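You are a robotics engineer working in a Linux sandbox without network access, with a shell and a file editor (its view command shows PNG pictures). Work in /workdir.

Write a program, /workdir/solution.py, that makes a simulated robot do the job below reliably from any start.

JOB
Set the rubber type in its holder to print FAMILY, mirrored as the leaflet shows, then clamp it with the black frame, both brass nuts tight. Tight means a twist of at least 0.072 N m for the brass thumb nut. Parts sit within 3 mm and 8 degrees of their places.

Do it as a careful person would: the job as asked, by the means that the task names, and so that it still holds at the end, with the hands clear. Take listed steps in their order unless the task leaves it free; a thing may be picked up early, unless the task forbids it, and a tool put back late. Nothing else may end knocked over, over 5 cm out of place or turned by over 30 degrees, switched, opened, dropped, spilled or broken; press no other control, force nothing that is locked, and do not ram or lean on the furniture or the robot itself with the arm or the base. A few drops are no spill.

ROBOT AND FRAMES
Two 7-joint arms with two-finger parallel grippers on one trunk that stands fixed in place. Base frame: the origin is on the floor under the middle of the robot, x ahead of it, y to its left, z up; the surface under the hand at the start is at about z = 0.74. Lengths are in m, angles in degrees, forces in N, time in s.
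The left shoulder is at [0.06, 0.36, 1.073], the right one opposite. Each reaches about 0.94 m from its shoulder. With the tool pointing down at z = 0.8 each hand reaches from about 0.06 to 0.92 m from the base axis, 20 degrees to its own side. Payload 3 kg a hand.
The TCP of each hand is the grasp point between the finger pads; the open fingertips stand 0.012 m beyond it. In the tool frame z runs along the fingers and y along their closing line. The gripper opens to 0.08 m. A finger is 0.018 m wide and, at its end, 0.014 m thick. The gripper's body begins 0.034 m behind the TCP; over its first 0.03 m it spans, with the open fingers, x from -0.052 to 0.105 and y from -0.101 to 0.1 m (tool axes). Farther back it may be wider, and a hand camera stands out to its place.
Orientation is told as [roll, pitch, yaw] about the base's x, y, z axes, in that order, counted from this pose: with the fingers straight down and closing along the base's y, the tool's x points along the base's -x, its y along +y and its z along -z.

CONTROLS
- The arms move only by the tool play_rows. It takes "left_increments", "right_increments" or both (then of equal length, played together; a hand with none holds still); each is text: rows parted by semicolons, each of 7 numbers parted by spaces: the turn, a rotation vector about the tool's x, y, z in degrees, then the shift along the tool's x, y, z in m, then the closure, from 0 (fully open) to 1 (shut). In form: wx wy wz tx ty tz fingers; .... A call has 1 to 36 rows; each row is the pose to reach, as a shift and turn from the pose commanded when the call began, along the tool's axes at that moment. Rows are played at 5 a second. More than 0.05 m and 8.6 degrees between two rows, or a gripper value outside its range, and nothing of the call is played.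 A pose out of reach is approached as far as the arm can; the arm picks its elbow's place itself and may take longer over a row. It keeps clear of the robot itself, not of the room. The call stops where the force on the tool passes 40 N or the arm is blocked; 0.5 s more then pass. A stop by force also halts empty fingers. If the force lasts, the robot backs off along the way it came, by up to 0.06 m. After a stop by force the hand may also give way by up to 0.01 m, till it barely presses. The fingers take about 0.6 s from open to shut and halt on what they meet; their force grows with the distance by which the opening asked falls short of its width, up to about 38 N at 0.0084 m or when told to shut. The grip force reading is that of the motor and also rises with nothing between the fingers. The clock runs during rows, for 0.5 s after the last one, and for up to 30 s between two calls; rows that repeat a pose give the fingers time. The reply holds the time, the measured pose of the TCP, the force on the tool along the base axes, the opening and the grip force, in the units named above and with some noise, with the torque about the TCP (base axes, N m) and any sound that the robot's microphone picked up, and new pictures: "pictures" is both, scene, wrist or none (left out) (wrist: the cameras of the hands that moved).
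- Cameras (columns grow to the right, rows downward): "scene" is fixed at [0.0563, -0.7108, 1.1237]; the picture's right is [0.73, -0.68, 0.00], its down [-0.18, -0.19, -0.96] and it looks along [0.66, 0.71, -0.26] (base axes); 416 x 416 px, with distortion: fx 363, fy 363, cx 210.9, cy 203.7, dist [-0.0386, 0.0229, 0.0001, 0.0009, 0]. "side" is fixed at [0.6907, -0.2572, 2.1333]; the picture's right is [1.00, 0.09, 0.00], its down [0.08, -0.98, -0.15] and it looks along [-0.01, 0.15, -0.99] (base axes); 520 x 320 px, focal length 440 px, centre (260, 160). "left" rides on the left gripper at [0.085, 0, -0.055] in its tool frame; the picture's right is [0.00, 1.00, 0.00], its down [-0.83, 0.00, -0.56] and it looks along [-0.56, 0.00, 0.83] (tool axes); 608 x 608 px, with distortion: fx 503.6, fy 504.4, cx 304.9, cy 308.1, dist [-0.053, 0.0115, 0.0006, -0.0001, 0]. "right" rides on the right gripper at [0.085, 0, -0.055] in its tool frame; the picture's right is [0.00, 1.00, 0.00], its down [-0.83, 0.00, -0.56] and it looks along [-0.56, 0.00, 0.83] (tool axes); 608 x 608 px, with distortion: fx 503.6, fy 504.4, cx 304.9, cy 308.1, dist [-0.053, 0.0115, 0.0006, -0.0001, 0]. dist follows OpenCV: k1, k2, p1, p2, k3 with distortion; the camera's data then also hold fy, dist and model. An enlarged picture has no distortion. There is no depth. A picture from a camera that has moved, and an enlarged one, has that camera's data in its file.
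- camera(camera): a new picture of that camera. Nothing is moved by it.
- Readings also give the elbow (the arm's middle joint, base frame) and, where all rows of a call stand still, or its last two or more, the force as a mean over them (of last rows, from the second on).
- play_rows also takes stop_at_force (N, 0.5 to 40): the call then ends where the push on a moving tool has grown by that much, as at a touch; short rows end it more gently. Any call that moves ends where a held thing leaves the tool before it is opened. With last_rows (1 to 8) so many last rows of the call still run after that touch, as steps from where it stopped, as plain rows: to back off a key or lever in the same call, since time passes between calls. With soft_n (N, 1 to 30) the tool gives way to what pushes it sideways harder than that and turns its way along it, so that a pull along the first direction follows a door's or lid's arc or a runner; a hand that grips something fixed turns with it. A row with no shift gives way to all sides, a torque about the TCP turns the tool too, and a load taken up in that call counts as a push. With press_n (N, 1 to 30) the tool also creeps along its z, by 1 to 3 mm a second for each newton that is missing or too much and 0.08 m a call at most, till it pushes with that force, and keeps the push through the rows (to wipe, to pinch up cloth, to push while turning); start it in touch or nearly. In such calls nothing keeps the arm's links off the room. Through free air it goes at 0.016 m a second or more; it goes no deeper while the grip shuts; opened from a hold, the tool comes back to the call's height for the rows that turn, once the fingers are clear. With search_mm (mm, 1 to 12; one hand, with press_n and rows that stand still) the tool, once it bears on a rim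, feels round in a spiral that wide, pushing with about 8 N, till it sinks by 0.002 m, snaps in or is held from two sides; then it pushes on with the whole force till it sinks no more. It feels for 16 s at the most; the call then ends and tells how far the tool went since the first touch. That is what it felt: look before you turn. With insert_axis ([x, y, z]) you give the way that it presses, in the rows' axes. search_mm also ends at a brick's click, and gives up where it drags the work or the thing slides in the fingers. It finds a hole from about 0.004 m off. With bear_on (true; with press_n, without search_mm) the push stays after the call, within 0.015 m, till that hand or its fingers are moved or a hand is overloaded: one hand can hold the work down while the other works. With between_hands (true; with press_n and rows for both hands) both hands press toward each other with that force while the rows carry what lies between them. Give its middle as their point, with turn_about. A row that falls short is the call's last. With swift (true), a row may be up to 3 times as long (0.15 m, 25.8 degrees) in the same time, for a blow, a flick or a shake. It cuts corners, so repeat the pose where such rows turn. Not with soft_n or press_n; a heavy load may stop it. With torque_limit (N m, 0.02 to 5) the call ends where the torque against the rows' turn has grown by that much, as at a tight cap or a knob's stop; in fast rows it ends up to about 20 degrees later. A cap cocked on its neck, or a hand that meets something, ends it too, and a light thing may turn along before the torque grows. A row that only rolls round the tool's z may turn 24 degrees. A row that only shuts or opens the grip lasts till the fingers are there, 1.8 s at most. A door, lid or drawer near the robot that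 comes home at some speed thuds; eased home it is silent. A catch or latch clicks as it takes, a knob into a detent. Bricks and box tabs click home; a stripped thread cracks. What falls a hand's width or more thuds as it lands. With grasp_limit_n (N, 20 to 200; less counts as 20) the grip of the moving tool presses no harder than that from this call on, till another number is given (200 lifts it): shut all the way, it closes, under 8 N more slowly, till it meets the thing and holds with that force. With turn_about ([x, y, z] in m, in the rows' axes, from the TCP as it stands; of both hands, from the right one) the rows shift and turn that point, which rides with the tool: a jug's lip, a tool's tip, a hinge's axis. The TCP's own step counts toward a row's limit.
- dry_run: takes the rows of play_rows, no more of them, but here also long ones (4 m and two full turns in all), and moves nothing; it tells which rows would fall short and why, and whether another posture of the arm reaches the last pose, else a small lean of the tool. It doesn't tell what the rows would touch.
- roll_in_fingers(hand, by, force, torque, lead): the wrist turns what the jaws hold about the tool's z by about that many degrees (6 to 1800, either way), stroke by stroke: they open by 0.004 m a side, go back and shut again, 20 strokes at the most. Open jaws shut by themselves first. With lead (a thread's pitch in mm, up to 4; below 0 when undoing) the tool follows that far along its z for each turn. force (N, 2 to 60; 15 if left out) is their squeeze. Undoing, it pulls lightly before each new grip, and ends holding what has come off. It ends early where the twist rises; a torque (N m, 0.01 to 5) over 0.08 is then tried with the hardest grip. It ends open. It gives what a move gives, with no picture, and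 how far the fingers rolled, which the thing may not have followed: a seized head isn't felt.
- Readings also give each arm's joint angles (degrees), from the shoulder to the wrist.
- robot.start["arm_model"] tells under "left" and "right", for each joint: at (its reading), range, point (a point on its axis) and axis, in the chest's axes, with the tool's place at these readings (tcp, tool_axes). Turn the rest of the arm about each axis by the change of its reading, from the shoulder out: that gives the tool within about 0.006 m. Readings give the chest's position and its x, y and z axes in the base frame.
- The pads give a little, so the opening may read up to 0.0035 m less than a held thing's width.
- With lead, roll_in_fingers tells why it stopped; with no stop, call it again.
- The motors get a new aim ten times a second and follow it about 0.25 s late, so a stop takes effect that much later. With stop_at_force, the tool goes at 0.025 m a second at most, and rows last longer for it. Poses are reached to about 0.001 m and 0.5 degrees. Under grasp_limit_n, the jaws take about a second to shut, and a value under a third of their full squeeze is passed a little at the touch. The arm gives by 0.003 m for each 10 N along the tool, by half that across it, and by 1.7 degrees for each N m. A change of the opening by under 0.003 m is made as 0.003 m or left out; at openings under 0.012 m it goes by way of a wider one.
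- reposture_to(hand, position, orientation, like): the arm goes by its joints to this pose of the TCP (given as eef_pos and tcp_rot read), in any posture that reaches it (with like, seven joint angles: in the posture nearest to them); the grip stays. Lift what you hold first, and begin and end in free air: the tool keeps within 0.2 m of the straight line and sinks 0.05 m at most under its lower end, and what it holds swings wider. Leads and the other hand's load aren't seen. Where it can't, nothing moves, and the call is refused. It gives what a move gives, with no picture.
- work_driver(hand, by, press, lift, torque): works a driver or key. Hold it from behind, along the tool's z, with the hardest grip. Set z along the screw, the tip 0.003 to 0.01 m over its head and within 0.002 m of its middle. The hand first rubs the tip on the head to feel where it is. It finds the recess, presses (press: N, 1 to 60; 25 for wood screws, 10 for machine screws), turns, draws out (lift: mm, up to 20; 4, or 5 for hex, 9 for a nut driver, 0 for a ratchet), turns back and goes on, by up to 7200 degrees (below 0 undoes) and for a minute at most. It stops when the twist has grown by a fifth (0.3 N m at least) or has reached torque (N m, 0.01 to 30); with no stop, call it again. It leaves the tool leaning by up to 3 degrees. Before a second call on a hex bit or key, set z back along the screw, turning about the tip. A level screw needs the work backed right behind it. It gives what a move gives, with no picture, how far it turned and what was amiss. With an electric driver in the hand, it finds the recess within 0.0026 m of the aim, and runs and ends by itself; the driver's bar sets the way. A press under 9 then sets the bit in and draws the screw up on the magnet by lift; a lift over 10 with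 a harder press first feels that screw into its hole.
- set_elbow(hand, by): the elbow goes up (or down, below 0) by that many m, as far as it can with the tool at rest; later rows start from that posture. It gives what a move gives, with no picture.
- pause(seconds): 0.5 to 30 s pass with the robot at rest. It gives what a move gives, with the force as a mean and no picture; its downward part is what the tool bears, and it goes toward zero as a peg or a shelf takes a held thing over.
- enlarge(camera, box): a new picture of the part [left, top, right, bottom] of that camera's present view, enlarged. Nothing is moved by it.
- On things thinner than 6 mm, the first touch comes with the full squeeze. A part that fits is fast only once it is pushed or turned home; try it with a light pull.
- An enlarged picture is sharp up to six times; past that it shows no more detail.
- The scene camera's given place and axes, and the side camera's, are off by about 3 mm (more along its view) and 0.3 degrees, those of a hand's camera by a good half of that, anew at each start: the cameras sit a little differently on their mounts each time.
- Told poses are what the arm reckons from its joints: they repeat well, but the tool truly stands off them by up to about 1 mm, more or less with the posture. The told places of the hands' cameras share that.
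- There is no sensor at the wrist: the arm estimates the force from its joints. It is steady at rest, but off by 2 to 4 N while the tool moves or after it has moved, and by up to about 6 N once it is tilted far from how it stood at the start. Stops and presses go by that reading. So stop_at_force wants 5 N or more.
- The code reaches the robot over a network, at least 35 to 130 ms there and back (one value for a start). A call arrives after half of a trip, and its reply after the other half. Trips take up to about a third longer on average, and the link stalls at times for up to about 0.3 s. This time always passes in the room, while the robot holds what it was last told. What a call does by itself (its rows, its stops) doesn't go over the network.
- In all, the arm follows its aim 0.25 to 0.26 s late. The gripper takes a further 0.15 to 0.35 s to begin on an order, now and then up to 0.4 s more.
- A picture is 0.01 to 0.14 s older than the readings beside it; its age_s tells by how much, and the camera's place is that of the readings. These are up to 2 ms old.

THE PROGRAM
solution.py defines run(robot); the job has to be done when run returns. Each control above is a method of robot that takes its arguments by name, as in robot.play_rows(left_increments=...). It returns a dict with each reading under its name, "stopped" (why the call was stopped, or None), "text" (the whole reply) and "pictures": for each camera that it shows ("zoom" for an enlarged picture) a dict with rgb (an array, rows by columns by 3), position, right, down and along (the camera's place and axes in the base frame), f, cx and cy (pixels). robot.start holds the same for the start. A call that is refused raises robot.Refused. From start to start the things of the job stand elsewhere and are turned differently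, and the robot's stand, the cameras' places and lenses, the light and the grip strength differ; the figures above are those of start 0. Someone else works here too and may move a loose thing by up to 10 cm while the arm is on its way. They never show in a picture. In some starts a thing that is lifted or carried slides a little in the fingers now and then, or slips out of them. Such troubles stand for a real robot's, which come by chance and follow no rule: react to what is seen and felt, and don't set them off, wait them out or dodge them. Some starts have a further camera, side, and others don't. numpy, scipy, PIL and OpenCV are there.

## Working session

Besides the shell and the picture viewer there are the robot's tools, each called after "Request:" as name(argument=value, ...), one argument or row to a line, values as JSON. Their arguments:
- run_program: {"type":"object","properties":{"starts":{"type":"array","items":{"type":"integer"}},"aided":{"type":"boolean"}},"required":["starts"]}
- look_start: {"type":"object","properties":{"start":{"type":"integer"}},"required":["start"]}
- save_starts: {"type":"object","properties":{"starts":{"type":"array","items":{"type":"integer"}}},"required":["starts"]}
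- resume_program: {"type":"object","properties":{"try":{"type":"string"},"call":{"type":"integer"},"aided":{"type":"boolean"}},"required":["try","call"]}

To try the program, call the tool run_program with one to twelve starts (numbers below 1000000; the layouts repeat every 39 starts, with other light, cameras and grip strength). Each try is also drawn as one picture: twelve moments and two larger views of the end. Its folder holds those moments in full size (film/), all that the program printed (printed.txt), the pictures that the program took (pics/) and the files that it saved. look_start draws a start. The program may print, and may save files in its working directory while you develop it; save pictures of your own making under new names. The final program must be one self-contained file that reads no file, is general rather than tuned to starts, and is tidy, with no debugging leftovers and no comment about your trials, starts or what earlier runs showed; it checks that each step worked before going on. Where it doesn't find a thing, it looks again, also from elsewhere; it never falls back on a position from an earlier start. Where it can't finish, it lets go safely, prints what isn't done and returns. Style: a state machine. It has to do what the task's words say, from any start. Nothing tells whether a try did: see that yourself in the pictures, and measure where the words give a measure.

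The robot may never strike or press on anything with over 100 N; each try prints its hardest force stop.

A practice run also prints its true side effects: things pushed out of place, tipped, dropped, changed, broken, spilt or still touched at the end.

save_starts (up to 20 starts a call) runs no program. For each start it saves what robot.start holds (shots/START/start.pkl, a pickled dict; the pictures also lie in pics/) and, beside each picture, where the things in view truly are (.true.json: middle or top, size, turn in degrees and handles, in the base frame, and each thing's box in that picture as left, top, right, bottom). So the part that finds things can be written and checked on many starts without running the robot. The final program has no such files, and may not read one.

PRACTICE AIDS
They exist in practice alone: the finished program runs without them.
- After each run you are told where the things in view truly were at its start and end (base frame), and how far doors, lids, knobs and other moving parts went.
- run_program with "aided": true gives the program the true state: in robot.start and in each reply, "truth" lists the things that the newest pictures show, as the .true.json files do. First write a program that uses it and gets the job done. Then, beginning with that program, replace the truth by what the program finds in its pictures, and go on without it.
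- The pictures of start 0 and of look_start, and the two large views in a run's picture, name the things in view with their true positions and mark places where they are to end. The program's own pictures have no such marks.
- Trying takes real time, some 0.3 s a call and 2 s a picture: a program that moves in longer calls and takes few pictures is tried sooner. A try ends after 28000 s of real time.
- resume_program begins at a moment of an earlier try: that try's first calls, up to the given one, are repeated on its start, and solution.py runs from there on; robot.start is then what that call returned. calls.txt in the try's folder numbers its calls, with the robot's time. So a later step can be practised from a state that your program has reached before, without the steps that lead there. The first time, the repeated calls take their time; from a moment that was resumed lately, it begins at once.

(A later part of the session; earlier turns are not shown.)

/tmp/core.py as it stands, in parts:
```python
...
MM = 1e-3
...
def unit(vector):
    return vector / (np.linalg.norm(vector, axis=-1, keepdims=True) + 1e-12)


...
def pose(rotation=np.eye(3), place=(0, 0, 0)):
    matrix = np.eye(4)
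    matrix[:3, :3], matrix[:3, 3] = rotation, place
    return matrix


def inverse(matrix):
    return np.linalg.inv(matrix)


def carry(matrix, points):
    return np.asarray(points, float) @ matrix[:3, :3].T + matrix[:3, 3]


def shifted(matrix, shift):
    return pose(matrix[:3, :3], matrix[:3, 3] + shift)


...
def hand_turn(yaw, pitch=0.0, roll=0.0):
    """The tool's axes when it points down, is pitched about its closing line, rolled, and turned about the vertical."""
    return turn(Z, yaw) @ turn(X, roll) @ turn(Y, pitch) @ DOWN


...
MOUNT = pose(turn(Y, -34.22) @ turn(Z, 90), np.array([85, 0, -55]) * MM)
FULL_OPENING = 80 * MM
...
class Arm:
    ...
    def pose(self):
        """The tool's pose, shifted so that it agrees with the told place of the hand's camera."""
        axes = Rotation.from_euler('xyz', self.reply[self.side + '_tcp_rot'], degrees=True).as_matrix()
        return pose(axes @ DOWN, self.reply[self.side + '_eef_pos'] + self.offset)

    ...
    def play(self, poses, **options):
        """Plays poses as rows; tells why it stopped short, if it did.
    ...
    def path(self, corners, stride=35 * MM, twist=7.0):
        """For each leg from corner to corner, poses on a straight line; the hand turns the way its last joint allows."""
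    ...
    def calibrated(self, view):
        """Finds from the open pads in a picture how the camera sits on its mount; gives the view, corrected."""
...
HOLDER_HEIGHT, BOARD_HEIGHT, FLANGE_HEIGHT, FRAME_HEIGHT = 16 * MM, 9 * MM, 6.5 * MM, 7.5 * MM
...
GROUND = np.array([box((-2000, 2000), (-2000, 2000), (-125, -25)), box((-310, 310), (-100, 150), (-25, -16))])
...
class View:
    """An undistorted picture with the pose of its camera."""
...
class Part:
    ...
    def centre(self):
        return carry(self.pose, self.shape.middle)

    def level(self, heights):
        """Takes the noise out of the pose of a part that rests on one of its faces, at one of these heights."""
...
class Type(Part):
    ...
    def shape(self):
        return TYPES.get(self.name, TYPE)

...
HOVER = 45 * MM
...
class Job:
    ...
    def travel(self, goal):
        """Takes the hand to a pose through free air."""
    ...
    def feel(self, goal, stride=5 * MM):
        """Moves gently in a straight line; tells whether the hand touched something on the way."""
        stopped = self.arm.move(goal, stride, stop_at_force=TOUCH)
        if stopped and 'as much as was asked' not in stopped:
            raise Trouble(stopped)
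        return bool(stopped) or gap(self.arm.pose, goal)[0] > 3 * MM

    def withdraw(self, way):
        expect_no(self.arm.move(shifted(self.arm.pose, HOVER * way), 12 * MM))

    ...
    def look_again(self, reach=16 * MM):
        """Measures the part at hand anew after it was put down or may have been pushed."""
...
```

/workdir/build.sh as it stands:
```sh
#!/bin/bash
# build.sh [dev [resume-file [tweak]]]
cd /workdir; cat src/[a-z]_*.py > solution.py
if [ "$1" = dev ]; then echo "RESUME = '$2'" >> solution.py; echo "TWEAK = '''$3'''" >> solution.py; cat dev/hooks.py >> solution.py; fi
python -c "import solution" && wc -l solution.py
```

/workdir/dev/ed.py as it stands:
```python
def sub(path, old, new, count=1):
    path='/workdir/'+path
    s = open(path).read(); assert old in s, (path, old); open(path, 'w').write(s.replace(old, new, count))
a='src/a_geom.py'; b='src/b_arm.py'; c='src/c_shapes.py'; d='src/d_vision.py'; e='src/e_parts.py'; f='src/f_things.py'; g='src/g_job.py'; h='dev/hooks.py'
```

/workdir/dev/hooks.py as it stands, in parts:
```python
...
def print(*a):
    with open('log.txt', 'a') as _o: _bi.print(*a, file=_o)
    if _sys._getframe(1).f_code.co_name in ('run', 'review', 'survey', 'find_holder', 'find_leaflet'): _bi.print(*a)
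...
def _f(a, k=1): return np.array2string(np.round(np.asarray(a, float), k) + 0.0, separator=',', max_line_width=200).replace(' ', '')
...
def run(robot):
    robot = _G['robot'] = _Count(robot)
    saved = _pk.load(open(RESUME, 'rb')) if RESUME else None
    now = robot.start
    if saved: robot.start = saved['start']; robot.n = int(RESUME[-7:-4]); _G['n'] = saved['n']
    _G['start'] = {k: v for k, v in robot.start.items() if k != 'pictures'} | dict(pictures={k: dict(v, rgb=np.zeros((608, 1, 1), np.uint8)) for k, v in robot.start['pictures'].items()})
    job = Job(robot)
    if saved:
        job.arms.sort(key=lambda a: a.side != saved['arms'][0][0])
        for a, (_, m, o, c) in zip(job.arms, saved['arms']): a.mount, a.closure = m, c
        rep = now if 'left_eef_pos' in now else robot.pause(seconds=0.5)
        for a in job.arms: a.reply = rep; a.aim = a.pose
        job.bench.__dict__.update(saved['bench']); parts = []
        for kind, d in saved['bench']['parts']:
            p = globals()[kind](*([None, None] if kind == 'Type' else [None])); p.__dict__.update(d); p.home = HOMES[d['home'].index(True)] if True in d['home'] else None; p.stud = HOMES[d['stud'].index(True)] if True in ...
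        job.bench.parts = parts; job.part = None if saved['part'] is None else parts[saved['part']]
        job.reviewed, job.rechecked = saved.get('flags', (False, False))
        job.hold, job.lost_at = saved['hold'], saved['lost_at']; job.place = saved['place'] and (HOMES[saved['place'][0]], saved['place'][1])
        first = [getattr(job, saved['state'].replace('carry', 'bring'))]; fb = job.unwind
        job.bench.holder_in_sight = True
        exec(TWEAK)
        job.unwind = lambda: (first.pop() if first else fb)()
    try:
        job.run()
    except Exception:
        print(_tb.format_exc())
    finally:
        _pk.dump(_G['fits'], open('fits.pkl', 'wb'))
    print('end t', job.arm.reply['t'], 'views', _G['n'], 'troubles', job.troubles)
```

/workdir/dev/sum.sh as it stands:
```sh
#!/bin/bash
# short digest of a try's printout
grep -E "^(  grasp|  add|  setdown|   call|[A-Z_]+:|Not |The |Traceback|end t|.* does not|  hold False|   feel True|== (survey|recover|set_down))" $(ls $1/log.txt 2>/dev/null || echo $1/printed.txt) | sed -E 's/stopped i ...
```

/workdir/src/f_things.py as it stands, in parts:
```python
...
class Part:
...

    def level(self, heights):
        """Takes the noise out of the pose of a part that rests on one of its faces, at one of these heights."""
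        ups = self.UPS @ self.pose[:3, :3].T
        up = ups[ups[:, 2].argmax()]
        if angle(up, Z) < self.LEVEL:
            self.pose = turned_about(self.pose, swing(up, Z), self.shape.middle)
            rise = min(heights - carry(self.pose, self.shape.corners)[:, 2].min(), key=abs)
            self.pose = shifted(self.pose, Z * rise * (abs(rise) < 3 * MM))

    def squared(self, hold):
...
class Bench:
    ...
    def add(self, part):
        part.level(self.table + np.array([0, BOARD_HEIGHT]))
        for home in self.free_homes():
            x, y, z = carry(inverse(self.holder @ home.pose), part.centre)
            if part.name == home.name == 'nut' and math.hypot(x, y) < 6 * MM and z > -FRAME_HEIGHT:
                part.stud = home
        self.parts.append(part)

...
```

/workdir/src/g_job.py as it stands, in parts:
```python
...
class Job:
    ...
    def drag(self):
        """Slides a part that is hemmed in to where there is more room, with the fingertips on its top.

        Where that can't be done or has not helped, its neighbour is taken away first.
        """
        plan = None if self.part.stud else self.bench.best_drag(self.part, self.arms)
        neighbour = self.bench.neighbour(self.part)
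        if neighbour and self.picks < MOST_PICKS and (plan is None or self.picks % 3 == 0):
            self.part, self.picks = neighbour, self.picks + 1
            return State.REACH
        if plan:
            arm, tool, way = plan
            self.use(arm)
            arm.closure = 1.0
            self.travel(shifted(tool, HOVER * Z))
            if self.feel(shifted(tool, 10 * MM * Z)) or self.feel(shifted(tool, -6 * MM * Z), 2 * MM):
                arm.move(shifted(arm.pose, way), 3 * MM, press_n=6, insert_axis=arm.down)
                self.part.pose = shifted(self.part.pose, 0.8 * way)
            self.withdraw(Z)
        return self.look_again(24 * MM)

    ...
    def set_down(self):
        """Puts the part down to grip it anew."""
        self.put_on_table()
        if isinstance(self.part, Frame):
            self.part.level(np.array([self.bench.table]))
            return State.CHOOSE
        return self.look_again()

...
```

```bash
cd /workdir; dev/sum.sh runs/033_start95 170 | head -120
```

```text
== recover t283 call131 cpu1
== survey t285 call133 cpu1
  add None [0.5041,-0.0406,0.7566] tilt94 yaw-177
== survey t317 call149 cpu13
  add M [0.6133,-0.0721,0.7767] tilt63 yaw-91
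  grasp M [0.6133,-0.0721,0.7767] tilt63 yaw-91 -> left c7.5 [0.6133,-0.0649,0.7825] y-90 p-18 r0 w36
== set_down t352 call164 cpu23
  setdown [0.4441,-0.1051,0.7654] y-105 p45 r0 tilt 0
  setdown [0.4439,-0.1064,0.7736] y-105 p45 r0 tilt 1
  add M [0.4428,-0.1067,0.7516] tilt0 yaw-99
  grasp M [0.4428,-0.1067,0.7516] tilt0 yaw-99 -> left c0.0 [0.4428,-0.1067,0.7568] y-99 p0 r0 w36
  grasp None [0.5041,-0.0406,0.7566] tilt94 yaw-177 -> left c11.7 [0.5044,-0.0417,0.7626] y11 p-0 r-4 w37
   call play_rows  -> the held thing left the tool  [0.5019,-0.0429,0.8069] open 0.0 F [-1.3, -0.9, -1.2]
LIFT: the held thing left the tool
== recover t413 call199 cpu31
== survey t416 call201 cpu31
  add None [0.4982,0.0199,0.747] tilt90 yaw-46
  grasp None [0.4982,0.0199,0.747] tilt90 yaw-46 -> None
  grasp drag ('left', '[0.4989,0.016,0.7699] y-0 p0 r0', '[-3.5,19.7,0.]')
   feel True err[0.2,-0.1,9.3] F[-0.9, -1.2, 0.0]
  add None [0.4983,0.0223,0.7475] tilt90 yaw-4
  grasp None [0.4983,0.0223,0.7475] tilt90 yaw-4 -> left c15.6 [0.4979,0.0229,0.7545] y-170 p0 r0 w42
== set_down t482 call232 cpu51
  setdown [0.4447,-0.0336,0.7591] y-15 p0 r0 tilt 90
  setdown [0.448,-0.0347,0.759] y-15 p-1 r0 tilt 90
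== survey t499 call242 cpu59
  add None [0.4482,-0.0345,0.7468] tilt90 yaw67
  grasp None [0.4482,-0.0345,0.7468] tilt90 yaw67 -> None
  grasp drag ('left', '[0.4489,-0.0384,0.7697] y-0 p0 r0', '[-3.5,19.7,0.]')
   feel True err[0.3,0.3,9.5] F[-1.5, 0.2, 3.2]
  add None [0.4473,-0.029,0.7469] tilt90 yaw55
  grasp None [0.4473,-0.029,0.7469] tilt90 yaw55 -> None
  grasp drag ('left', '[0.448,-0.0329,0.7698] y-0 p0 r0', '[-3.5,19.7,0.]')
   feel True err[0.1,0.,9.4] F[-0.8, -1.0, -0.3]
  add None [0.4469,-0.0255,0.7468] tilt90 yaw54
  grasp None [0.4469,-0.0255,0.7468] tilt90 yaw54 -> None
  grasp drag ('left', '[0.4476,-0.0295,0.7697] y-0 p0 r0', '[-3.5,19.7,0.]')
   feel True err[-0.3,0.,9.6] F[0.2, -0.5, 0.9]
== survey t614 call289 cpu108
  add None [0.4461,-0.0217,0.7469] tilt90 yaw34
  grasp None [0.4461,-0.0217,0.7469] tilt90 yaw34 -> None
  grasp drag ('left', '[0.4468,-0.0256,0.7698] y-0 p0 r0', '[-3.5,19.7,0.]')
   feel True err[0.1,-0.1,9.6] F[-0.2, -0.7, -1.0]
== survey t667 call310 cpu133
  add None [0.4452,-0.017,0.7469] tilt90 yaw59
  grasp None [0.4452,-0.017,0.7469] tilt90 yaw59 -> None
  grasp drag ('left', '[0.4459,-0.0209,0.7698] y-0 p0 r0', '[-3.5,19.7,0.]')
   feel True err[0.1,0.,9.6] F[0.7, -1.1, 0.7]
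== survey t720 call331 cpu158
  add None [0.4448,-0.0127,0.7467] tilt90 yaw50
  grasp None [0.4448,-0.0127,0.7467] tilt90 yaw50 -> None
  grasp drag ('left', '[0.4455,-0.0166,0.7696] y-0 p0 r0', '[-3.5,19.7,0.]')
   feel True err[-0.3,-1.1,9.7] F[0.7, 1.2, -1.3]
== survey t775 call352 cpu184
  add None [0.4442,-0.0075,0.747] tilt90 yaw55
  grasp None [0.4442,-0.0075,0.747] tilt90 yaw55 -> None
  grasp drag ('left', '[0.4449,-0.0114,0.7699] y-0 p0 r0', '[-3.5,19.7,0.]')
   feel True err[-0.4,-0.6,9.4] F[-0.8, 0.4, -0.7]
  add None [0.4435,-0.0037,0.7468] tilt90 yaw48
  grasp None [0.4435,-0.0037,0.7468] tilt90 yaw48 -> None
  grasp drag ('left', '[0.4442,-0.0077,0.7697] y-0 p0 r0', '[-3.5,19.7,0.]')
   feel True err[-0.2,-0.3,9.7] F[0.4, 0.6, 1.6]
== survey t862 call386 cpu222
  add None [4.430e-01,1.000e-04,7.468e-01] tilt90 yaw87
  grasp None [4.430e-01,1.000e-04,7.468e-01] tilt90 yaw87 -> None
  grasp drag ('left', '[0.4437,-0.0038,0.7697] y-0 p0 r0', '[-3.5,19.7,0.]')
   feel True err[0.5,-0.3,9.5] F[-0.9, -0.7, -1.1]
== survey t917 call407 cpu249
  add None [0.4423,0.0057,0.7468] tilt90 yaw67
  grasp None [0.4423,0.0057,0.7468] tilt90 yaw67 -> None
  grasp drag ('left', '[0.443,0.0018,0.7697] y-0 p0 r0', '[-3.5,19.7,0.]')
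   feel True err[0.,-0.5,9.8] F[-0.6, 0.1, -0.7]
  add None [0.4418,0.0086,0.7466] tilt90 yaw64
  grasp None [0.4418,0.0086,0.7466] tilt90 yaw64 -> None
  grasp drag ('left', '[0.4425,0.0047,0.7695] y-0 p0 r0', '[-3.5,19.7,0.]')
   feel True err[0.2,-0.6,10.] F[-0.2, -1.0, -0.1]
  add None [0.4408,0.0157,0.7468] tilt90 yaw50
  grasp None [0.4408,0.0157,0.7468] tilt90 yaw50 -> None
  grasp drag ('left', '[0.4415,0.0117,0.7697] y-0 p0 r0', '[-3.5,19.7,0.]')
   feel True err[-0.4,-0.6,9.6] F[0.2, -0.2, -0.9]
== survey t1041 call454 cpu303
   call reposture_to  -> None  [0.5814,0.6404,0.9291] open 0.08 F [-1.3, 0.4, -0.7]
  add None [0.4379,0.0221,0.7518] tilt90 yaw72
Not in place: I, L, Y, frame, nut, nut.
end t 1145.9 views 171 troubles 1
```

```bash
cd /workdir; cat src/d_vision.py; sed -n 85,188p src/b_arm.py; grep -n "PADS" runs/032_start95/log.txt | head -30
```

```text
# ---------------------------------------------------------------- seeing

class View:
    """An undistorted picture with the pose of its camera."""

    def __init__(self, picture, arm):
        self.focal = np.array([picture['f'], picture.get('fy', picture['f'])])
        self.centre = np.array([picture['cx'], picture['cy']]) - 0.5
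        rgb = picture['rgb']
        if 'dist' in picture:
            lens = np.array([[self.focal[0], 0, self.centre[0]], [0, self.focal[1], self.centre[1]], [0, 0, 1]])
            rgb = cv2.undistort(rgb, lens, np.array(picture['dist']))
        self.log = np.log(cv2.GaussianBlur(rgb.astype(np.float32), (0, 0), 0.9) + 12)
        self.grain = np.median(np.linalg.norm(self.log[:, 2::4] - self.log[:, :-2:4], axis=2)) / 2
        self.red = redness(self)
        self.tool = camera_pose(picture) @ inverse(MOUNT)
        self.pose = self.tool @ arm.mount
        half = arm.opening / 2 / MM
        self.screens = [(self.tool, [box((-12, 10.2), sorted((side * (half - 0.7), side * (half + 30))), (-40, 13))
                                     for side in (1, -1)])]

    @property
    def eye(self):
        return self.pose[:3, 3]

    def project(self, points):
        local = (points - self.eye) @ self.pose[:3, :3]
        return local[..., :2] / np.maximum(local[..., 2:], 1e-3) * self.focal + self.centre

    def sample(self, points, image=None):
        """The picture's values at a two-dimensional array of points."""
        pixels = self.project(points).astype(np.float32)
        return cv2.remap(self.log if image is None else image, pixels, None, cv2.INTER_LINEAR,
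                         borderMode=cv2.BORDER_REPLICATE)

    def behind(self, screens):
        """The same view, with more (pose, boxes) screens than the fingers."""
        view = copy.copy(self)
        view.screens = self.screens + screens
        return view

    def shows(self, points):
        """Whether points are in the picture and not behind a screen."""
        pixels = self.project(points)
        free = ((pixels > 8) & (pixels < np.array(self.log.shape[1::-1]) - 8)).all(-1)
        for frame, solids in self.screens:
            local, eye = carry(inverse(frame), points), carry(inverse(frame), self.eye)
            for solid in solids:
                free &= ~pierces(local, eye, solid)
        return free

    def outline(self, shape, placing):
        points, along, weight = shape.outline(carry(inverse(placing), self.eye))
        return carry(placing, points), along @ placing[:3, :3].T, weight

    def strength(self, slope):
        """How surely a change of colour for each pixel is an edge, from 0 to 1."""
        return np.clip((slope - 1.5 * self.grain - 0.002) / 0.025, 0, 1)

    def profiles(self, points, along, reach):
        """For each edge point: the direction across its edge, a pixel's size there, and the change of colour
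        along that direction, in steps of half a pixel."""
        across = unit(np.cross(along, points - self.eye))
        pixel = np.linalg.norm(points - self.eye, axis=1) / self.focal[0]
        count = int(max(reach / np.median(pixel), 1.5) * 2) + 3
        line = points[:, None] + np.outer(pixel, np.arange(-count, count + 1) / 2)[..., None] * across[:, None]
        colour = sum(self.sample(line + side * (pixel[:, None] * along)[:, None]) for side in (-2, 0, 2)) / 3
        return across, pixel, np.linalg.norm(colour[:, 4:] - colour[:, :-4], axis=2) / 2

    def edges_near(self, points, along, reach):
        """For each edge point: the direction across its edge, how far along that an edge lies, and its strength."""
        across, pixel, slope = self.profiles(points, along, reach)
        before, here, after = slope[:, :-2], slope[:, 1:-1], slope[:, 2:]
        count = here.shape[1] // 2
        peaks = (here >= before) & (here >= after)
        merit = peaks * np.sqrt(here) * np.exp(-np.linspace(-1, 1, 2 * count + 1) ** 2)
        best = np.arange(len(points)), merit.argmax(1)
        before, here, after = before[best], here[best], after[best]
        between = np.clip(0.5 * (before - after) / np.minimum(before - 2 * here + after, -1e-9), -1, 1)
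        return across, (best[1] - count + between) / 2 * pixel, self.strength(here) * peaks[best], pixel

    def best_shift(self, shape, placing, reach):
        """The shift across the line of sight that lays most of a shape's edges on edges of the picture."""
        points, along, weight = self.outline(shape, placing)
        free = self.shows(points)
        if free.sum() < 5:
            return np.zeros(3)
        across, pixel, slope = self.profiles(points[free], along[free], 1.5 * reach)
        shifts = level_grid(0, reach / 14, 14).reshape(-1, 3) @ swing(Z, points.mean(0) - self.eye).T
        steps = np.round(2 * shifts @ across.T / pixel).astype(int) + slope.shape[1] // 2
        votes = cv2.blur(np.sqrt(slope.clip(0, 0.1)), (5, 1))[np.arange(len(slope)), steps.clip(0, slope.shape[1] - 1)]
        return shifts[(votes @ weight[free]).argmax()]


def fit(shape, views, guess, reaches=(3, 2, 1.3, -4, 1, 0.7, 0.5), doubt=(20, 20, 20, 40, 40, 40), axes=np.eye(3), hidden=0.75):
    """Moves a shape till its edges lie on those of the pictures; gives its pose and the share of edges that agree.

    Each round looks for edges so many mm to either side; a reach below 0 first tries all shifts that wide.
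    The doubt tells how far off the guess may be: in mm along, and in degrees about, the given axes.
    Edges that are out of sight count against it only past the share that may be hidden.
    Several pictures need not agree exactly: each may see the shape a little shifted.
    """
    slack = np.tile((0.6, 0.6, 1.2) if len(views) > 1 else (0.001,) * 3, len(views))
    sights = [swing(Z, guess[:3, 3] - view.eye) for view in views]
    stiffness = np.diag(1 / np.r_[np.array(doubt[:3]) * MM, np.radians(doubt[3:]), slack * MM] ** 2)
    centre = pose(guess[:3, :3].T @ axes, shape.middle)
    placing, shifts, agreement = guess, np.zeros((len(views), 3)), 0.0
    for reach in np.array(reaches) * MM:
        found, whole = [], 0.0
        for index, view in enumerate(views):
            if reach < 0:
                shifts[index] = view.best_shift(shape, placing, -reach) @ sights[index]
            seen = shifted(placing, sights[index] @ shifts[index])
            points, along, weight = view.outline(shape, seen)
            free, whole = view.shows(points), whole + weight.sum()
            if free.sum() > 4:
                across, offset, strength, pixel = view.edges_near(points[free], along[free], reach if reach > 0 else 1.2 * MM)
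                local, lever = across @ (placing @ centre)[:3, :3], carry(inverse(seen @ centre), points[free])
                own = np.kron(np.eye(len(views))[index], across @ sights[index])
                found.append(np.c_[local, np.cross(lever, local), own, offset, strength, weight[free], pixel])
        if not found:
            return guess, 0.0
        found = np.vstack(found)
        jacobian, (offset, strength, weight, pixel) = found[:, :-4], found[:, -4:].T
        strayed = inverse(guess @ centre) @ placing @ centre
        strayed = np.r_[strayed[:3, 3], np.radians(turn_of(strayed[:3, :3])), shifts.ravel()]
        scale = np.maximum(max(reach, 0) / 3 or 0.4 * MM, pixel / 2)
        step = np.zeros(len(strayed))
        for _ in range(4):
            trust = weight * strength / (scale ** 2 + (offset - jacobian @ step) ** 2) / 4
            step = np.linalg.solve(jacobian.T @ (trust[:, None] * jacobian) + stiffness,
                                   jacobian.T @ (trust * offset) - stiffness @ strayed)
        placing = placing @ centre @ pose(Rotation.from_rotvec(step[3:6]).as_matrix(), step[:3]) @ inverse(centre)
        shifts += step[6:].reshape(-1, 3)
        miss = (offset - jacobian @ step) / np.maximum(0.4 * MM, pixel)
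        agreement = (weight * strength * np.exp(-miss ** 2 / 2)).sum() / max(weight.sum(), whole * (1 - hidden))
    return placing, agreement


def level_grid(centre, cell, count):
    """Points on a level square, so many cells to each side of its centre; the first index runs along x."""
    steps = np.arange(-count, count + 1) * cell
    return centre + np.stack([*np.meshgrid(steps, steps, indexing='ij'), np.zeros((len(steps),) * 2)], -1)


def edge_maps(view, centre, cell, count, bins=12):
    """For each of some directions, where on a level plane the picture seems to have an edge that runs so."""
    grid = level_grid(centre, cell / 3, 3 * count + 1)
    flat = view.sample(grid)
    dx, dy = (cv2.Sobel(flat, cv2.CV_32F, *order) / 8 for order in ((0, 1), (1, 0)))
    xx, yy, xy = (cv2.GaussianBlur((a * b).sum(2), (0, 0), 1) for a, b in ((dx, dx), (dy, dy), (dx, dy)))
    pixel = np.linalg.norm(centre - view.eye) / view.focal[0]
    slope = np.sqrt(np.hypot(xx - yy, 2 * xy)) * min(1, 3 * pixel / cell) ** 0.5
    strength = view.strength(slope) * view.shows(grid)
    normal = np.arctan2(2 * xy, xx - yy) / 2
    maps = []
    for direction in np.arange(bins) * math.pi / bins:
        answer = (strength * np.sin(normal - direction) ** 12).astype(np.float32)
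        answer = cv2.GaussianBlur(cv2.dilate(answer, np.ones((5, 5))), (0, 0), 2)[1::3, 1::3]
        maps.append(answer - 0.6 * cv2.blur(answer, (9, 9)))
    return np.array(maps)


def sweep(shape, views, turns, centre, reach, cell, rises=(0.0,), keep=10):
    """Tries a shape in all given turns at all places around a centre; gives the poses that match best."""
    span = round(reach / cell)
    margin = round((1.5 * shape.radius + max(np.abs(rises))) / cell) + 1
    slack = round(max(np.abs(rises)) / cell) + 1
    size = 2 * (span + slack) + 1
    maps = [np.lib.stride_tricks.sliding_window_view(edge_maps(view, centre, cell, span + slack + margin), (size, size), (1, 2))
            for view in views]
    tries = []
    for rotation in turns:
        placing = pose(rotation, centre - rotation @ shape.middle)
        total = 0
        for view, windows in zip(views, maps):
            points, along, weight = view.outline(shape, placing)
            drop = (points - view.eye) / (view.eye[2] - points[:, 2:])
            cells = np.round((points + drop * (points[:, 2:] - centre[2]) - centre)[:, :2] / cell).astype(int)
            cells = cells.clip(-margin, margin) + margin
            along = along + drop * along[:, 2:]
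            bins = np.round(np.arctan2(along[:, 1], along[:, 0]) / math.pi * len(windows)).astype(int) % len(windows)
            score = np.tensordot(weight.astype(np.float32), windows[bins, cells[:, 0], cells[:, 1]], 1) - 0.12 * weight.sum()
            slant = (centre - view.eye)[:2] / (view.eye[2] - centre[2])
            starts = (slack + np.round(np.outer(rises, slant) / cell)).astype(int).clip(0, 2 * slack)
            total = total + np.array([score[i:i + 2 * span + 1, j:j + 2 * span + 1] for i, j in starts])
        k, i, j = np.unravel_index(total.argmax(), total.shape)
        tries.append((total[k, i, j], shifted(placing, [(i - span) * cell, (j - span) * cell, rises[k]])))
    tries.sort(key=lambda entry: -entry[0])
    return [placing for _, placing in tries[:keep]]


def best_fit(shape, views, guesses, toll=0.0, **options):
    """The best of the fits from several guesses; each pays a toll for every metre that it ends from the first guess."""
    fits = [fit(shape, views, guess, **options) for guess in guesses]
    return max(fits, key=lambda found: found[1] - toll * gap(found[0], guesses[0])[0], default=(None, 0.0))


def grown(solids, margin):
    return solids + np.array([[-margin], [margin]])


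class Clutter:
    """Where on a level plane some pictures show edges that run in several directions, as those of small things do."""

    def __init__(self, views, grid):
        self.views, self.grid = views, grid
        self.free = [True] * len(views)
        self.edges = []
        for view in views:
            red, green, blue = view.sample(grid).transpose(2, 0, 1)
            colour = np.dstack([0.6 * green, 1.5 * (red - green), 1.5 * (green - blue)])
            dx, dy = (cv2.Sobel(colour, cv2.CV_32F, *order) / 8 for order in ((0, 1), (1, 0)))
            xx, yy, xy = ((a * b).sum(2) for a, b in ((dx, dx), (dy, dy), (dx, dy)))
            weight = np.clip((np.sqrt(xx + yy) - 0.008) / 0.05, 0, 1)
            self.edges.append(np.dstack([xx + yy, xx - yy, 2 * xy]) * (weight / (xx + yy + 1e-9))[..., None])

    def hide(self, screens):
        """Leaves out what the pictures show of these things, be they over the plane or under it."""
        self.free = [free & view.behind(screens).shows(view.eye + 1.2 * (self.grid - view.eye))
                     for view, free in zip(self.views, self.free)]

    def scores(self):
        """How much each point of the grid looks like a small thing."""
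        total = seen = 0
        for edges, free in zip(self.edges, self.free):
            free = cv2.erode(free.astype(np.float32), np.ones((3, 3)))
            mean = cv2.GaussianBlur(np.dstack([edges * free[..., None], free]), (0, 0), 6)
            total, seen = total + mean[..., 0] - np.hypot(mean[..., 1], mean[..., 2]), seen + mean[..., 3]
        return total / (seen + 0.3)
    @property
    def opening(self):
        return self.reply[self.side + '_opening']

    @property
    def down(self):
        """The way straight down, in the tool's axes."""
        return (-self.pose[2, :3]).round(3).tolist()

    @property
    def strain(self):
        """By how many degrees the joints have wandered from the easiest posture for the pose."""
        return abs(self.reply[self.side + '_joint angles'] - self.chain.solve([self.pose])[0][0]).max()

    def call(self, control, **arguments):
        """Calls a control of the robot, keeps its readings and tells why it stopped, if it did."""
        self.reply = getattr(self.robot, control)(**arguments)
        self.aim = self.pose
        return self.reply['stopped']

    def play(self, poses, **options):
        """Plays poses as rows; tells why it stopped short, if it did.

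        Rows count from the pose last aimed at. The arm leaves out very small steps, so small misses are not chased.
        """
        while poses:
            count = len(poses) if len(poses) <= 36 else min(36, len(poses) - 6)
            steps = [inverse(self.aim) @ goal for goal in poses[:count]]
            rows = [[*turn_of(step[:3, :3]), *step[:3, 3], self.closure] for step in steps]
            text = ';'.join(' '.join(f'{value:.5f}' for value in row) for row in rows)
            stopped = self.call('play_rows', **{self.side + '_increments': text}, pictures='none', **options)
            if stopped:
                return stopped
            last, poses = poses[count - 1], poses[count:]
            distance, twist = gap(last, self.pose)
            if distance < 2.5 * MM and twist < 0.8 and 'press_n' not in options:
                self.aim = shifted(last, 0.3 * (self.pose - last)[:3, 3])
        return None

    def path(self, corners, stride=35 * MM, twist=7.0):
        """For each leg from corner to corner, poses on a straight line; the hand turns the way its last joint allows."""
        wrists = self.chain.solve(corners)[0][:, 6] * -self.chain.sense
        legs = []
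        for start, goal, wrist in zip(corners, corners[1:], np.diff(wrists)):
            (lean0, yaw0), (lean1, yaw1) = lean_and_yaw(start[:3, :3]), lean_and_yaw(goal[:3, :3])
            spin = (yaw1 - yaw0 - wrist + 180) % 360 - 180 + wrist
            line = goal[:3, 3] - start[:3, 3]
            count = math.ceil(max(np.linalg.norm(line) / stride, (abs(spin) + np.linalg.norm(lean1 - lean0)) / twist))
            legs.append([pose(Rotation.from_rotvec(lean0 + share * (lean1 - lean0), degrees=True).as_matrix()
                              @ hand_turn(yaw0 + share * spin), start[:3, 3] + share * line)
                         for share in np.linspace(0, 1, count + 1)[1:]])
        return legs

    def move(self, goal, stride=35 * MM, **options):
        """Moves in a straight line, so much a row; tells why it stopped short, if it did."""
        return self.play(self.path([self.aim, goal], stride)[0] + [goal], **options)

    def unwind(self, rest):
        """Goes by its joints to the easiest posture at an upright pose; tells why it stopped short, if it did."""
        return self.call('reposture_to', hand=self.side, position=rest[:3, 3].tolist(), orientation=[0, 0, 0],
                         like=self.chain.solve([rest])[0][0].tolist())

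    def grip(self, opening):
        """Sets the fingers; as a stop by force halts them, it tries again after one."""
        self.closure = 1 - min(opening / FULL_OPENING, 1)
        for _ in range(3):
            if not self.play([self.aim] * 2):
                break

    def view(self, target=None, width=None):
        """A picture of the hand's camera: the whole, or an enlarged one of so much width around a point."""
        if target is None:
            view = View(self.robot.camera(camera=self.side)['pictures'][self.side], self)
            return self.calibrated(view) if self.mount is MOUNT and self.opening > FULL_OPENING - MM else view
        lens = self.robot.start['pictures'][self.side]
        size = lens['rgb'].shape[0]
        x, y, depth = carry(inverse(self.pose @ self.mount), target)
        half = int(np.clip(lens['f'] * width / depth / 2, size / 11.5, size / 2))
        column, row = np.clip([lens['cx'] + lens['f'] * x / depth, lens['cy'] + lens['f'] * y / depth],
                              half, size - half).astype(int).tolist()
        box = [column - half, row - half, column + half, row + half]
        return View(self.robot.enlarge(camera=self.side, box=box)['pictures']['zoom'], self)

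    def calibrated(self, view):
        """Finds from the open pads in a picture how the camera sits on its mount; gives the view, corrected."""
        bare = copy.copy(view)
        bare.screens = []
        pads, agreement = fit(PADS, [bare], view.tool, (4, 3, 2, 1, 0.5, 0.4), (4, 4, 4, 0.1, 0.1, 0.15), view.tool[:3, :3])
        if agreement > 0.8:
            self.mount = inverse(pads) @ view.pose
            view.pose = view.tool @ self.mount
        return view


def camera_pose(picture):
    axes = np.array([picture['right'], picture['down'], picture['along']], float).T
    return pose(Rotation.from_matrix(axes).as_matrix(), picture['position'])


def looking_at(target, distance, yaw, pitch=0.0):
    """The tool pose at which the hand's camera has a point in the middle of its picture."""
    axes = hand_turn(yaw, pitch)
    return pose(axes, target - axes @ carry(MOUNT, distance * Z))

5:   fit calibrated PADS v[1] q0.99 d[-2.2,1.3,1.4] r[0.,0.,0.3]
201:   fit calibrated PADS v[56] q0.95 d[-0.1,-0.3,-3.1] r[0.,0.,0.1]
```

```bash
cd /workdir/dev; cat > e95c.py <<'E'
from ed import *
sub(b, '''        if target is None:
            view = View(self.robot.camera(camera=self.side)['pictures'][self.side], self)
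            return self.calibrated(view) if self.mount is MOUNT and self.opening > FULL_OPENING - MM else view
''', '''        raw = self.mount is MOUNT and self.opening > FULL_OPENING - MM
        if raw or target is None:
            view = View(self.robot.camera(camera=self.side)['pictures'][self.side], self)
            if raw:
                self.calibrate(view)
            if target is None:
                return view
''')
sub(b, '''    def calibrated(self, view):
        """Finds from the open pads in a picture how the camera sits on its mount; gives the view, corrected."""
''', '''    def calibrate(self, view):
        """Finds from the open pads in a picture how the camera sits on its mount, and corrects the view."""
''')
sub(b, '''            view.pose = view.tool @ self.mount
        return view
''', '''            view.pose = view.tool @ self.mount
''')
sub(f, '''    def level(self, heights):
        """Takes the noise out of the pose of a part that rests on one of its faces, at one of these heights."""
''', '''    def level(self, ground):
        """Takes the noise out of the pose of a part that rests on one of its faces, on ground of this height."""
''')
sub(f, '''            rise = min(heights - carry(self.pose, self.shape.corners)[:, 2].min(), key=abs)
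            self.pose = shifted(self.pose, Z * rise * (abs(rise) < 3 * MM))
''', '''            rise = ground - carry(self.pose, self.shape.corners)[:, 2].min()
            self.pose = shifted(self.pose, Z * rise * (rise > -4 * MM))
''')
sub(f, '''        part.level(self.table + np.array([0, BOARD_HEIGHT]))
''', '''        spot = carry(inverse(self.board), part.centre)
        part.level(self.table + BOARD_HEIGHT * ((GROUND[1, 0] < spot) & (spot < GROUND[1, 1]))[:2].all())
''')
sub(g, '''self.part.level(np.array([self.bench.table]))''', '''self.part.level(self.bench.table)''')
sub(h, '''a.mount, a.closure = m, c''', '''a.mount, a.closure = (MOUNT if np.allclose(m, MOUNT) else m), c''')
E
python3 e95c.py; cd ..; grep -n "GROUND = " src/*.py; grep -n "== drag" runs/033_start95/log.txt | head -3; n=$(grep -n "== drag" runs/033_start95/log.txt | sed -n 2p | cut -d: -f1); sed -n "$n,$((n+12))p" runs/033_start95/log.txt; sed -n 250,262p runs/033_start95/calls.txt; grep -h "fit calibrated" runs/032_*/log.txt | cut -c1-90
```

```text
src/c_shapes.py:179:GROUND = np.array([box((-2000, 2000), (-2000, 2000), (-125, -25)), box((-310, 310), (-100, 150), (-25, -16))])
102:== drag t438 call213 cpu39
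143:== drag t527 call254 cpu66
159:== drag t558 call267 cpu78
== drag t527 call254 cpu66
  grasp drag ('left', '[0.4489,-0.0384,0.7697] y-0 p0 r0', '[-3.5,19.7,0.]')
   feel False err[0.2,0.1,-0.1] rot[0.2,-0.1,0.] F[0.7, 0.0, -0.6]
   feel True err[0.3,0.3,9.5] rot[0.2,-0.1,0.] F[-1.5, 0.2, 3.2]
   fit identify TYPE v[85, 86] q0.91 d[0.,0.,0.] r[0.,0.,0.]
  add None [0.4473,-0.029,0.7469] tilt90 yaw55
== choose t549 call263 cpu77
== review t549 call263 cpu77
   best measure_holder v[87, 88] q0.75 at [0.6152,-0.0703,0.7607]
   fit measure_holder HOLDER v[87, 88] q0.81 d[0.1,0.,0.] r[0.,0.,0.]
   fit is_home A v[87, 88] q0.80 d[-0.8,-0.2,0.] r[-1.6,0.6,-0.5]
   fit is_home F v[87, 88] q0.76 d[0.1,-0.4,0.] r[-0.8,-0.5,0.2]
   fit is_home M v[87, 88] q0.67 d[0.1,-0.2,0.] r[0.,-0.3,-1.5]
250 518.1 s enlarge
251 524.4 s play_rows
252 524.4 s camera
253 527.1 s play_rows
254 527.1 s camera
255 535.9 s play_rows
256 538.1 s play_rows
257 539.9 s play_rows
258 542.1 s play_rows
259 543.7 s play_rows
260 545.7 s play_rows
261 545.8 s enlarge
262 548.8 s play_rows
   fit calibrated PADS v[1] q0.99 d[-2.2,-0.9,2.2] r[0.,0.,0.1]
   fit calibrated PADS v[8] q0.97 d[-1.,-0.4,4.8] r[0.,0.,-0.1]
   fit calibrated PADS v[1] q0.98 d[-0.1,0.1,1.2] r[0.,0.,0.1]
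   fit calibrated PADS v[1] q0.97 d[1.6,-0.1,0.5] r[0.,0.,-0.1]
   fit calibrated PADS v[1] q0.99 d[1.5,0.2,-1.3] r[0.,0.,0.1]
   fit calibrated PADS v[1] q0.98 d[-0.7,1.1,1.9] r[0.,0.,-0.1]
   fit calibrated PADS v[8] q0.99 d[-1.3,0.6,0.6] r[0.,0.,-0.2]
   fit calibrated PADS v[1] q0.99 d[0.8,0.7,-3.4] r[-0.1,0.,0.2]
   fit calibrated PADS v[8] q0.99 d[-0.1,0.9,2.5] r[0.,0.,0.1]
   fit calibrated PADS v[1] q0.99 d[0.8,-0.2,-0.6] r[0.,0.,0.1]
   fit calibrated PADS v[8] q0.99 d[0.9,2.7,-1.8] r[0.,0.,-0.1]
   fit calibrated PADS v[1] q0.98 d[0.5,0.1,1.1] r[0.,0.,0.1]
   fit calibrated PADS v[8] q0.98 d[0.6,1.5,2.] r[0.,0.,0.1]
   fit calibrated PADS v[1] q0.99 d[-0.1,-0.7,-2.2] r[0.,0.,0.]
   fit calibrated PADS v[1] q0.99 d[-2.2,1.3,1.4] r[0.,0.,0.3]
   fit calibrated PADS v[56] q0.95 d[-0.1,-0.3,-3.1] r[0.,0.,0.1]
   fit calibrated PADS v[1] q0.98 d[0.,1.4,-0.7] r[0.,0.,0.]
   fit calibrated PADS v[8] q0.99 d[-0.4,0.8,-2.2] r[0.,0.,0.]
   fit calibrated PADS v[1] q0.98 d[-1.,0.4,-2.3] r[0.,0.,-0.1]
```

```bash
cd /workdir; cat > dev/xdrag.py <<'E'
def xdrag(job):
    bench = job.bench
    job.part = bench.parts[-1]; job.look_again(24 * MM)
    for k, (press, stride, wait, back) in enumerate([(6, 3, 0, 4), (6, 3, 5, 4), (12, 3, 5, 4), (3, 3, 5, 4), (6, 1.5, 5, 4), (6, 3, 5, 0), (6, 3, 5, 8)]):
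        part = job.part = bench.parts[-1]; c0 = part.centre
        way = np.array([0, 0.03 * (-1) ** k, 0])
        arm = job.arm
        top = np.array([*part.centre[:2] - back * MM * unit(way[:2]), carry(part.pose, part.shape.corners)[:, 2].max()])
        tool = pose(hand_turn(0, 0), top + 12 * MM * Z)
        arm.closure = 1.0
        job.travel(shifted(tool, HOVER * Z))
        job.feel(shifted(tool, 10 * MM * Z)) or job.feel(shifted(tool, -6 * MM * Z), 2 * MM)
        p0 = arm.pose
        s = arm.play([arm.pose] * wait + arm.path([arm.aim, shifted(arm.pose, way)], stride * MM)[0], press_n=press, insert_axis=arm.down)
        print('XD', (press, stride, wait, back), s, 'start', _f(1000 * (p0 - tool)[:3, 3]), 'moved', _f(1000 * (arm.pose - p0)[:3, 3]), arm.reply[arm.side + '_force'], arm.reply['text'][:200].replace('\n', ' | '))
        _v = arm.view()
        part.pose = shifted(part.pose, 0.5 * way)
        job.withdraw(Z)
        job.look_again(24 * MM)
        print('XD part moved', _f(1000 * (bench.parts[-1].centre - c0)), 'view', _v.no, 'zaxis', _f(bench.parts[-1].pose[:3, 2], 2))
E
./build.sh dev /workdir/runs/033_start95/s254.pkl "exec(open('/workdir/dev/xdrag.py').read(), globals()); first[:]=[lambda job=job: xdrag(job)]"
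```

```text
1858 solution.py
```

Request:
resume_program(
  try="033_start95",
  call=254,
)

```text
start 95: the program ran to its end; ended at 688 s after 76 calls; force stops 0; side effects: none; picture: runs/034_start95/film.png
truly, at the start (base frame, m): rubber type f middle [0.688, 0.135, 0.765], turned -3.0 degrees; rubber type a middle [0.652, -0.348, 0.765], turned -15.0 degrees; rubber type m middle [0.584, 0.108, 0.765], turned 122.0 degrees; rubber type i middle [0.62, -0.289, 0.765], turned 26.0 degrees; rubber type l middle [0.759, 0.234, 0.765], turned -105.0 degrees; rubber type y middle [0.689, -0.236, 0.765], turned 80.0 degrees; black clamp frame middle [0.715, -0.034, 0.753], turned 101.0 degrees; brass thumb nut middle [0.63, 0.13, 0.754], turned -90.0 degrees; brass thumb nut middle [0.56, -0.257, 0.754], turned 90.0 degrees; metal type holder middle [0.615, -0.07, 0.764], turned -90.0 degrees; rubber type board middle [0.64, -0.07, 0.748], turned -90.0 degrees; word stamp leaflet middle [0.902, -0.095, 0.873], turned -91.0 degrees
truly, at the end (base frame, m): rubber type f middle [0.615, -0.136, 0.775], turned -90.0 degrees; rubber type a middle [0.614, -0.109, 0.775], turned -89.0 degrees; rubber type m middle [0.481, -0.081, 0.751], turned 109.0 degrees; rubber type i middle [0.501, -0.041, 0.755], turned 0.0 degrees; rubber type l middle [0.759, 0.234, 0.765], turned -105.0 degrees; rubber type y middle [0.689, -0.236, 0.765], turned 80.0 degrees; black clamp frame middle [0.715, -0.034, 0.753], turned 101.0 degrees; brass thumb nut middle [0.63, 0.13, 0.754], turned -90.0 degrees; brass thumb nut middle [0.564, -0.237, 0.754], turned 89.0 degrees; metal type holder middle [0.615, -0.07, 0.764], turned -90.0 degrees; rubber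 type board middle [0.64, -0.07, 0.748], turned -90.0 degrees; foam sticker f middle [0.59, -0.573, 0.754], turned -90.0 degrees; foam sticker p middle [0.668, -0.573, 0.754], turned -90.0 degrees; foam sticker r middle [0.746, -0.573, 0.754], turned -90.0 degrees; word stamp leaflet middle [0.902, -0.095, 0.873], turned -91.0 degrees; red foam heart middle [0.587, -0.639, 0.754], turned -90.0 degrees
Not in place: M, I, L, Y, frame, nut, nut.
end t 687.4 views 108 troubles 0
```

```bash
cd /workdir; grep -E "XD|Error|Trace|calibr" runs/034_start95/log.txt | cut -c1-330
```

```text
   fit calibrate PADS v[85] q0.98 d[0.1,-0.1,-2.9] r[0.,0.,0.]
XD (6, 3, 0, 4) None start [0.2,0.5,0.7] moved [-1.2,29.,-16.6] [1.3, 0.1, -0.7] t: 551.2 | left_eef_pos: [0.6131, -0.0581, 0.7831] | left_tcp_rot: [-0.2, 0.0, -0.1] | left_force: [1.3, 0.1, -0.7] | left_torque: [-0.12, 0.18, -0.01] | left_opening: 0.0 | left_gripper_force: 18.0 | left_joint an
XD part moved [-55.3,-171.3,-15.3] view 88 zaxis [0.,0.,1.]
XD (6, 3, 5, 4) None start [0.6,-0.4,-1.6] moved [0.7,-14.,0.1] [1.4, 3.8, 3.9] t: 577.4 | left_eef_pos: [0.56, -0.2653, 0.7721] | left_tcp_rot: [0.2, -0.1, 0.0] | left_force: [1.4, 3.8, 3.9] | left_torque: [0.15, -0.04, -0.08] | left_opening: 0.0 | left_gripper_force: 18.4 | left_joint angles
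XD part moved [0.8,-12.2,0.] view 91 zaxis [0.,0.,1.]
XD (12, 3, 5, 4) None start [0.4,-0.2,-0.1] moved [1.4,28.,-0.1] [-4.1, -7.5, 11.6] t: 603.5 | left_eef_pos: [0.5783, 0.6402, 0.9297] | left_tcp_rot: [0.1, 0.0, 0.0] | left_force: [-0.5, -1.1, -1.3] | left_torque: [0.06, 0.08, 0.04] | left_opening: 0.0 | left_gripper_force: 18.1 | left_joint angle
XD part moved [1.7,26.7,0.] view 94 zaxis [0.,0.,1.]
XD (3, 3, 5, 4) None start [0.3,-0.5,-0.3] moved [-0.6,-30.,0.] [-2.3, 3.7, 3.8] t: 622.6 | left_eef_pos: [0.5785, 0.6404, 0.9295] | left_tcp_rot: [0.1, 0.0, 0.0] | left_force: [0.5, -0.1, -1.6] | left_torque: [-0.02, 0.17, -0.01] | left_opening: 0.0 | left_gripper_force: 18.3 | left_joint angl
XD part moved [0.5,-18.8,0.] view 97 zaxis [0.,0.,1.]
XD (6, 1.5, 5, 4) None start [0.5,-0.2,-0.2] moved [-0.4,28.8,0.] [-1.2, -4.5, 5.7] t: 643.2 | left_eef_pos: [0.5784, 0.6403, 0.9296] | left_tcp_rot: [0.1, 0.0, 0.0] | left_force: [0.3, -0.5, -0.8] | left_torque: [0.05, 0.16, 0.0] | left_opening: 0.0 | left_gripper_force: 17.8 | left_joint angles:
XD part moved [-0.3,27.4,0.] view 100 zaxis [0.,0.,1.]
XD (6, 3, 5, 0) None start [-0.2,0.5,-0.2] moved [0.7,-29.2,0.] [-0.8, 5.6, 5.3] t: 661.8 | left_eef_pos: [0.5784, 0.6405, 0.9294] | left_tcp_rot: [0.1, 0.0, 0.0] | left_force: [-1.0, 0.5, -2.0] | left_torque: [0.01, 0.02, -0.01] | left_opening: 0.0 | left_gripper_force: 17.7 | left_joint angle
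XD part moved [0.8,-26.8,0.] view 103 zaxis [0.,0.,1.]
XD (6, 3, 5, 8) None start [0.4,0.4,-0.2] moved [-0.1,28.5,0.] [-0.7, -3.7, 5.9] t: 680.8 | left_eef_pos: [0.5784, 0.6403, 0.9295] | left_tcp_rot: [0.1, 0.0, 0.0] | left_force: [-0.2, -0.5, -1.5] | left_torque: [0.06, 0.08, 0.01] | left_opening: 0.0 | left_gripper_force: 17.8 | left_joint angle
XD part moved [0.5,23.,0.] view 106 zaxis [0.,0.,1.]
```

```bash
cd /workdir; grep -n -A2 "add None \[0.4452,-0.0335" runs/032_start95/log.txt; sed -i 's/job.part = bench.parts\[-1\]; job.look_again/job.part = [p for p in bench.parts if p.name is None][0]; job.look_again/; s/in enumerate(.*):/in enumerate([(6, 3, 0, 4), (6, 3, 0, 4), (6, 3, 5, 4), (6, 3, 5, 4), (6, 3, 5, 0), (10, 3, 5, 4)]):/' dev/xdrag.py; c=$(grep -A1 "add None \[0.4452,-0.0335" runs/032_start95/log.txt | grep -o "call[0-9]*" | head -1 | tr -d a-z); echo $c; ./build.sh dev /workdir/runs/032_start95/s$c.pkl "exec(open('/workdir/dev/xdrag.py').read(), globals()); first[:]=[lambda job=job: xdrag(job)]"
```

```text
176:  add None [0.4452,-0.0335,0.7518] tilt90 yaw61
177-== choose t334 call157 cpu87
178-== reach t334 call157 cpu87
157
1858 solution.py
```

Request:
resume_program(
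  try="032_start95",
  call=157,
)

```text
start 95: the program ran to its end; ended at 467 s after 64 calls; force stops 0; side effects: none; picture: runs/035_start95/film.png
truly, at the start (base frame, m): rubber type f middle [0.688, 0.135, 0.765], turned -3.0 degrees; rubber type a middle [0.652, -0.348, 0.765], turned -15.0 degrees; rubber type m middle [0.584, 0.108, 0.765], turned 122.0 degrees; rubber type i middle [0.62, -0.289, 0.765], turned 26.0 degrees; rubber type l middle [0.759, 0.234, 0.765], turned -105.0 degrees; rubber type y middle [0.689, -0.236, 0.765], turned 80.0 degrees; black clamp frame middle [0.715, -0.034, 0.753], turned 101.0 degrees; brass thumb nut middle [0.63, 0.13, 0.754], turned -90.0 degrees; brass thumb nut middle [0.56, -0.257, 0.754], turned 90.0 degrees; metal type holder middle [0.615, -0.07, 0.764], turned -90.0 degrees; rubber type board middle [0.64, -0.07, 0.748], turned -90.0 degrees; word stamp leaflet middle [0.902, -0.095, 0.873], turned -91.0 degrees
truly, at the end (base frame, m): rubber type f middle [0.614, -0.136, 0.775], turned -90.0 degrees; rubber type a middle [0.614, -0.109, 0.775], turned -90.0 degrees; rubber type m middle [0.615, -0.074, 0.776], turned -90.0 degrees; rubber type i middle [0.446, -0.039, 0.751], turned -90.0 degrees; rubber type l middle [0.759, 0.234, 0.765], turned -105.0 degrees; rubber type y middle [0.689, -0.236, 0.765], turned 80.0 degrees; black clamp frame middle [0.715, -0.034, 0.753], turned 101.0 degrees; brass thumb nut middle [0.63, 0.13, 0.754], turned -90.0 degrees; brass thumb nut middle [0.56, -0.257, 0.754], turned 90.0 degrees; metal type holder middle [0.614, -0.07, 0.764], turned -90.0 degrees; rubber type board middle [0.64, -0.07, 0.748], turned -90.0 degrees
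Not in place: I, L, Y, frame, nut, nut.
end t 466.8 views 70 troubles 0
```

```bash
cd /workdir; grep -E "XD|Error|Trace|calibr" runs/035_start95/log.txt | cut -c1-130
```

```text
XD (6, 3, 0, 4) None start [0.1,-0.4,0.] moved [-0.5,31.1,1.5] [-2.9, -1.8, 5.5] t: 350.7 | left_eef_pos: [0.58, 0.6399, 0.9315] |
XD part moved [-0.3,7.7,0.] view 53 zaxis [0.01,1.,0.]
XD (6, 3, 0, 4) None start [0.4,-0.4,-0.1] moved [-0.4,-28.3,0.1] [-2.3, 3.1, 5.7] t: 371.8 | left_eef_pos: [0.5801, 0.6399, 0.931
XD part moved [0.2,-8.8,0.] view 56 zaxis [0.01,1.,0.]
XD (6, 3, 5, 4) None start [0.3,0.3,0.] moved [0.1,30.,-0.2] [-1.6, -3.5, 6.2] t: 394.2 | left_eef_pos: [0.58, 0.6398, 0.9316] | l
XD part moved [-0.1,11.8,0.] view 59 zaxis [0.,1.,0.]
XD (6, 3, 5, 4) None start [0.1,-0.5,0.1] moved [-0.2,-28.8,-0.2] [-3.4, 4.8, 6.1] t: 415.7 | left_eef_pos: [0.58, 0.64, 0.9315] |
XD part moved [-0.1,-8.5,0.] view 62 zaxis [0.01,1.,0.]
XD (6, 3, 5, 0) None start [0.2,0.,-0.1] moved [0.1,29.,-0.2] [-1.6, -4.7, 6.6] t: 438.3 | left_eef_pos: [0.58, 0.6398, 0.9316] | 
XD part moved [-1.1,14.8,0.] view 65 zaxis [0.,1.,0.]
XD (10, 3, 5, 4) None start [-0.2,1.1,-0.1] moved [0.8,-29.1,0.] [-1.7, 5.3, 10.6] t: 459.9 | left_eef_pos: [0.58, 0.64, 0.9314] |
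XD part moved [0.,-8.7,0.] view 68 zaxis [0.,1.,0.]
```

```bash
cd /workdir; sed -i 's/shifted(self.part.pose, 0.8 \* way)/shifted(self.part.pose, 0.6 * way)/' src/g_job.py; ./build.sh dev /workdir/runs/032_start95/s131.pkl
```

```text
1858 solution.py
```

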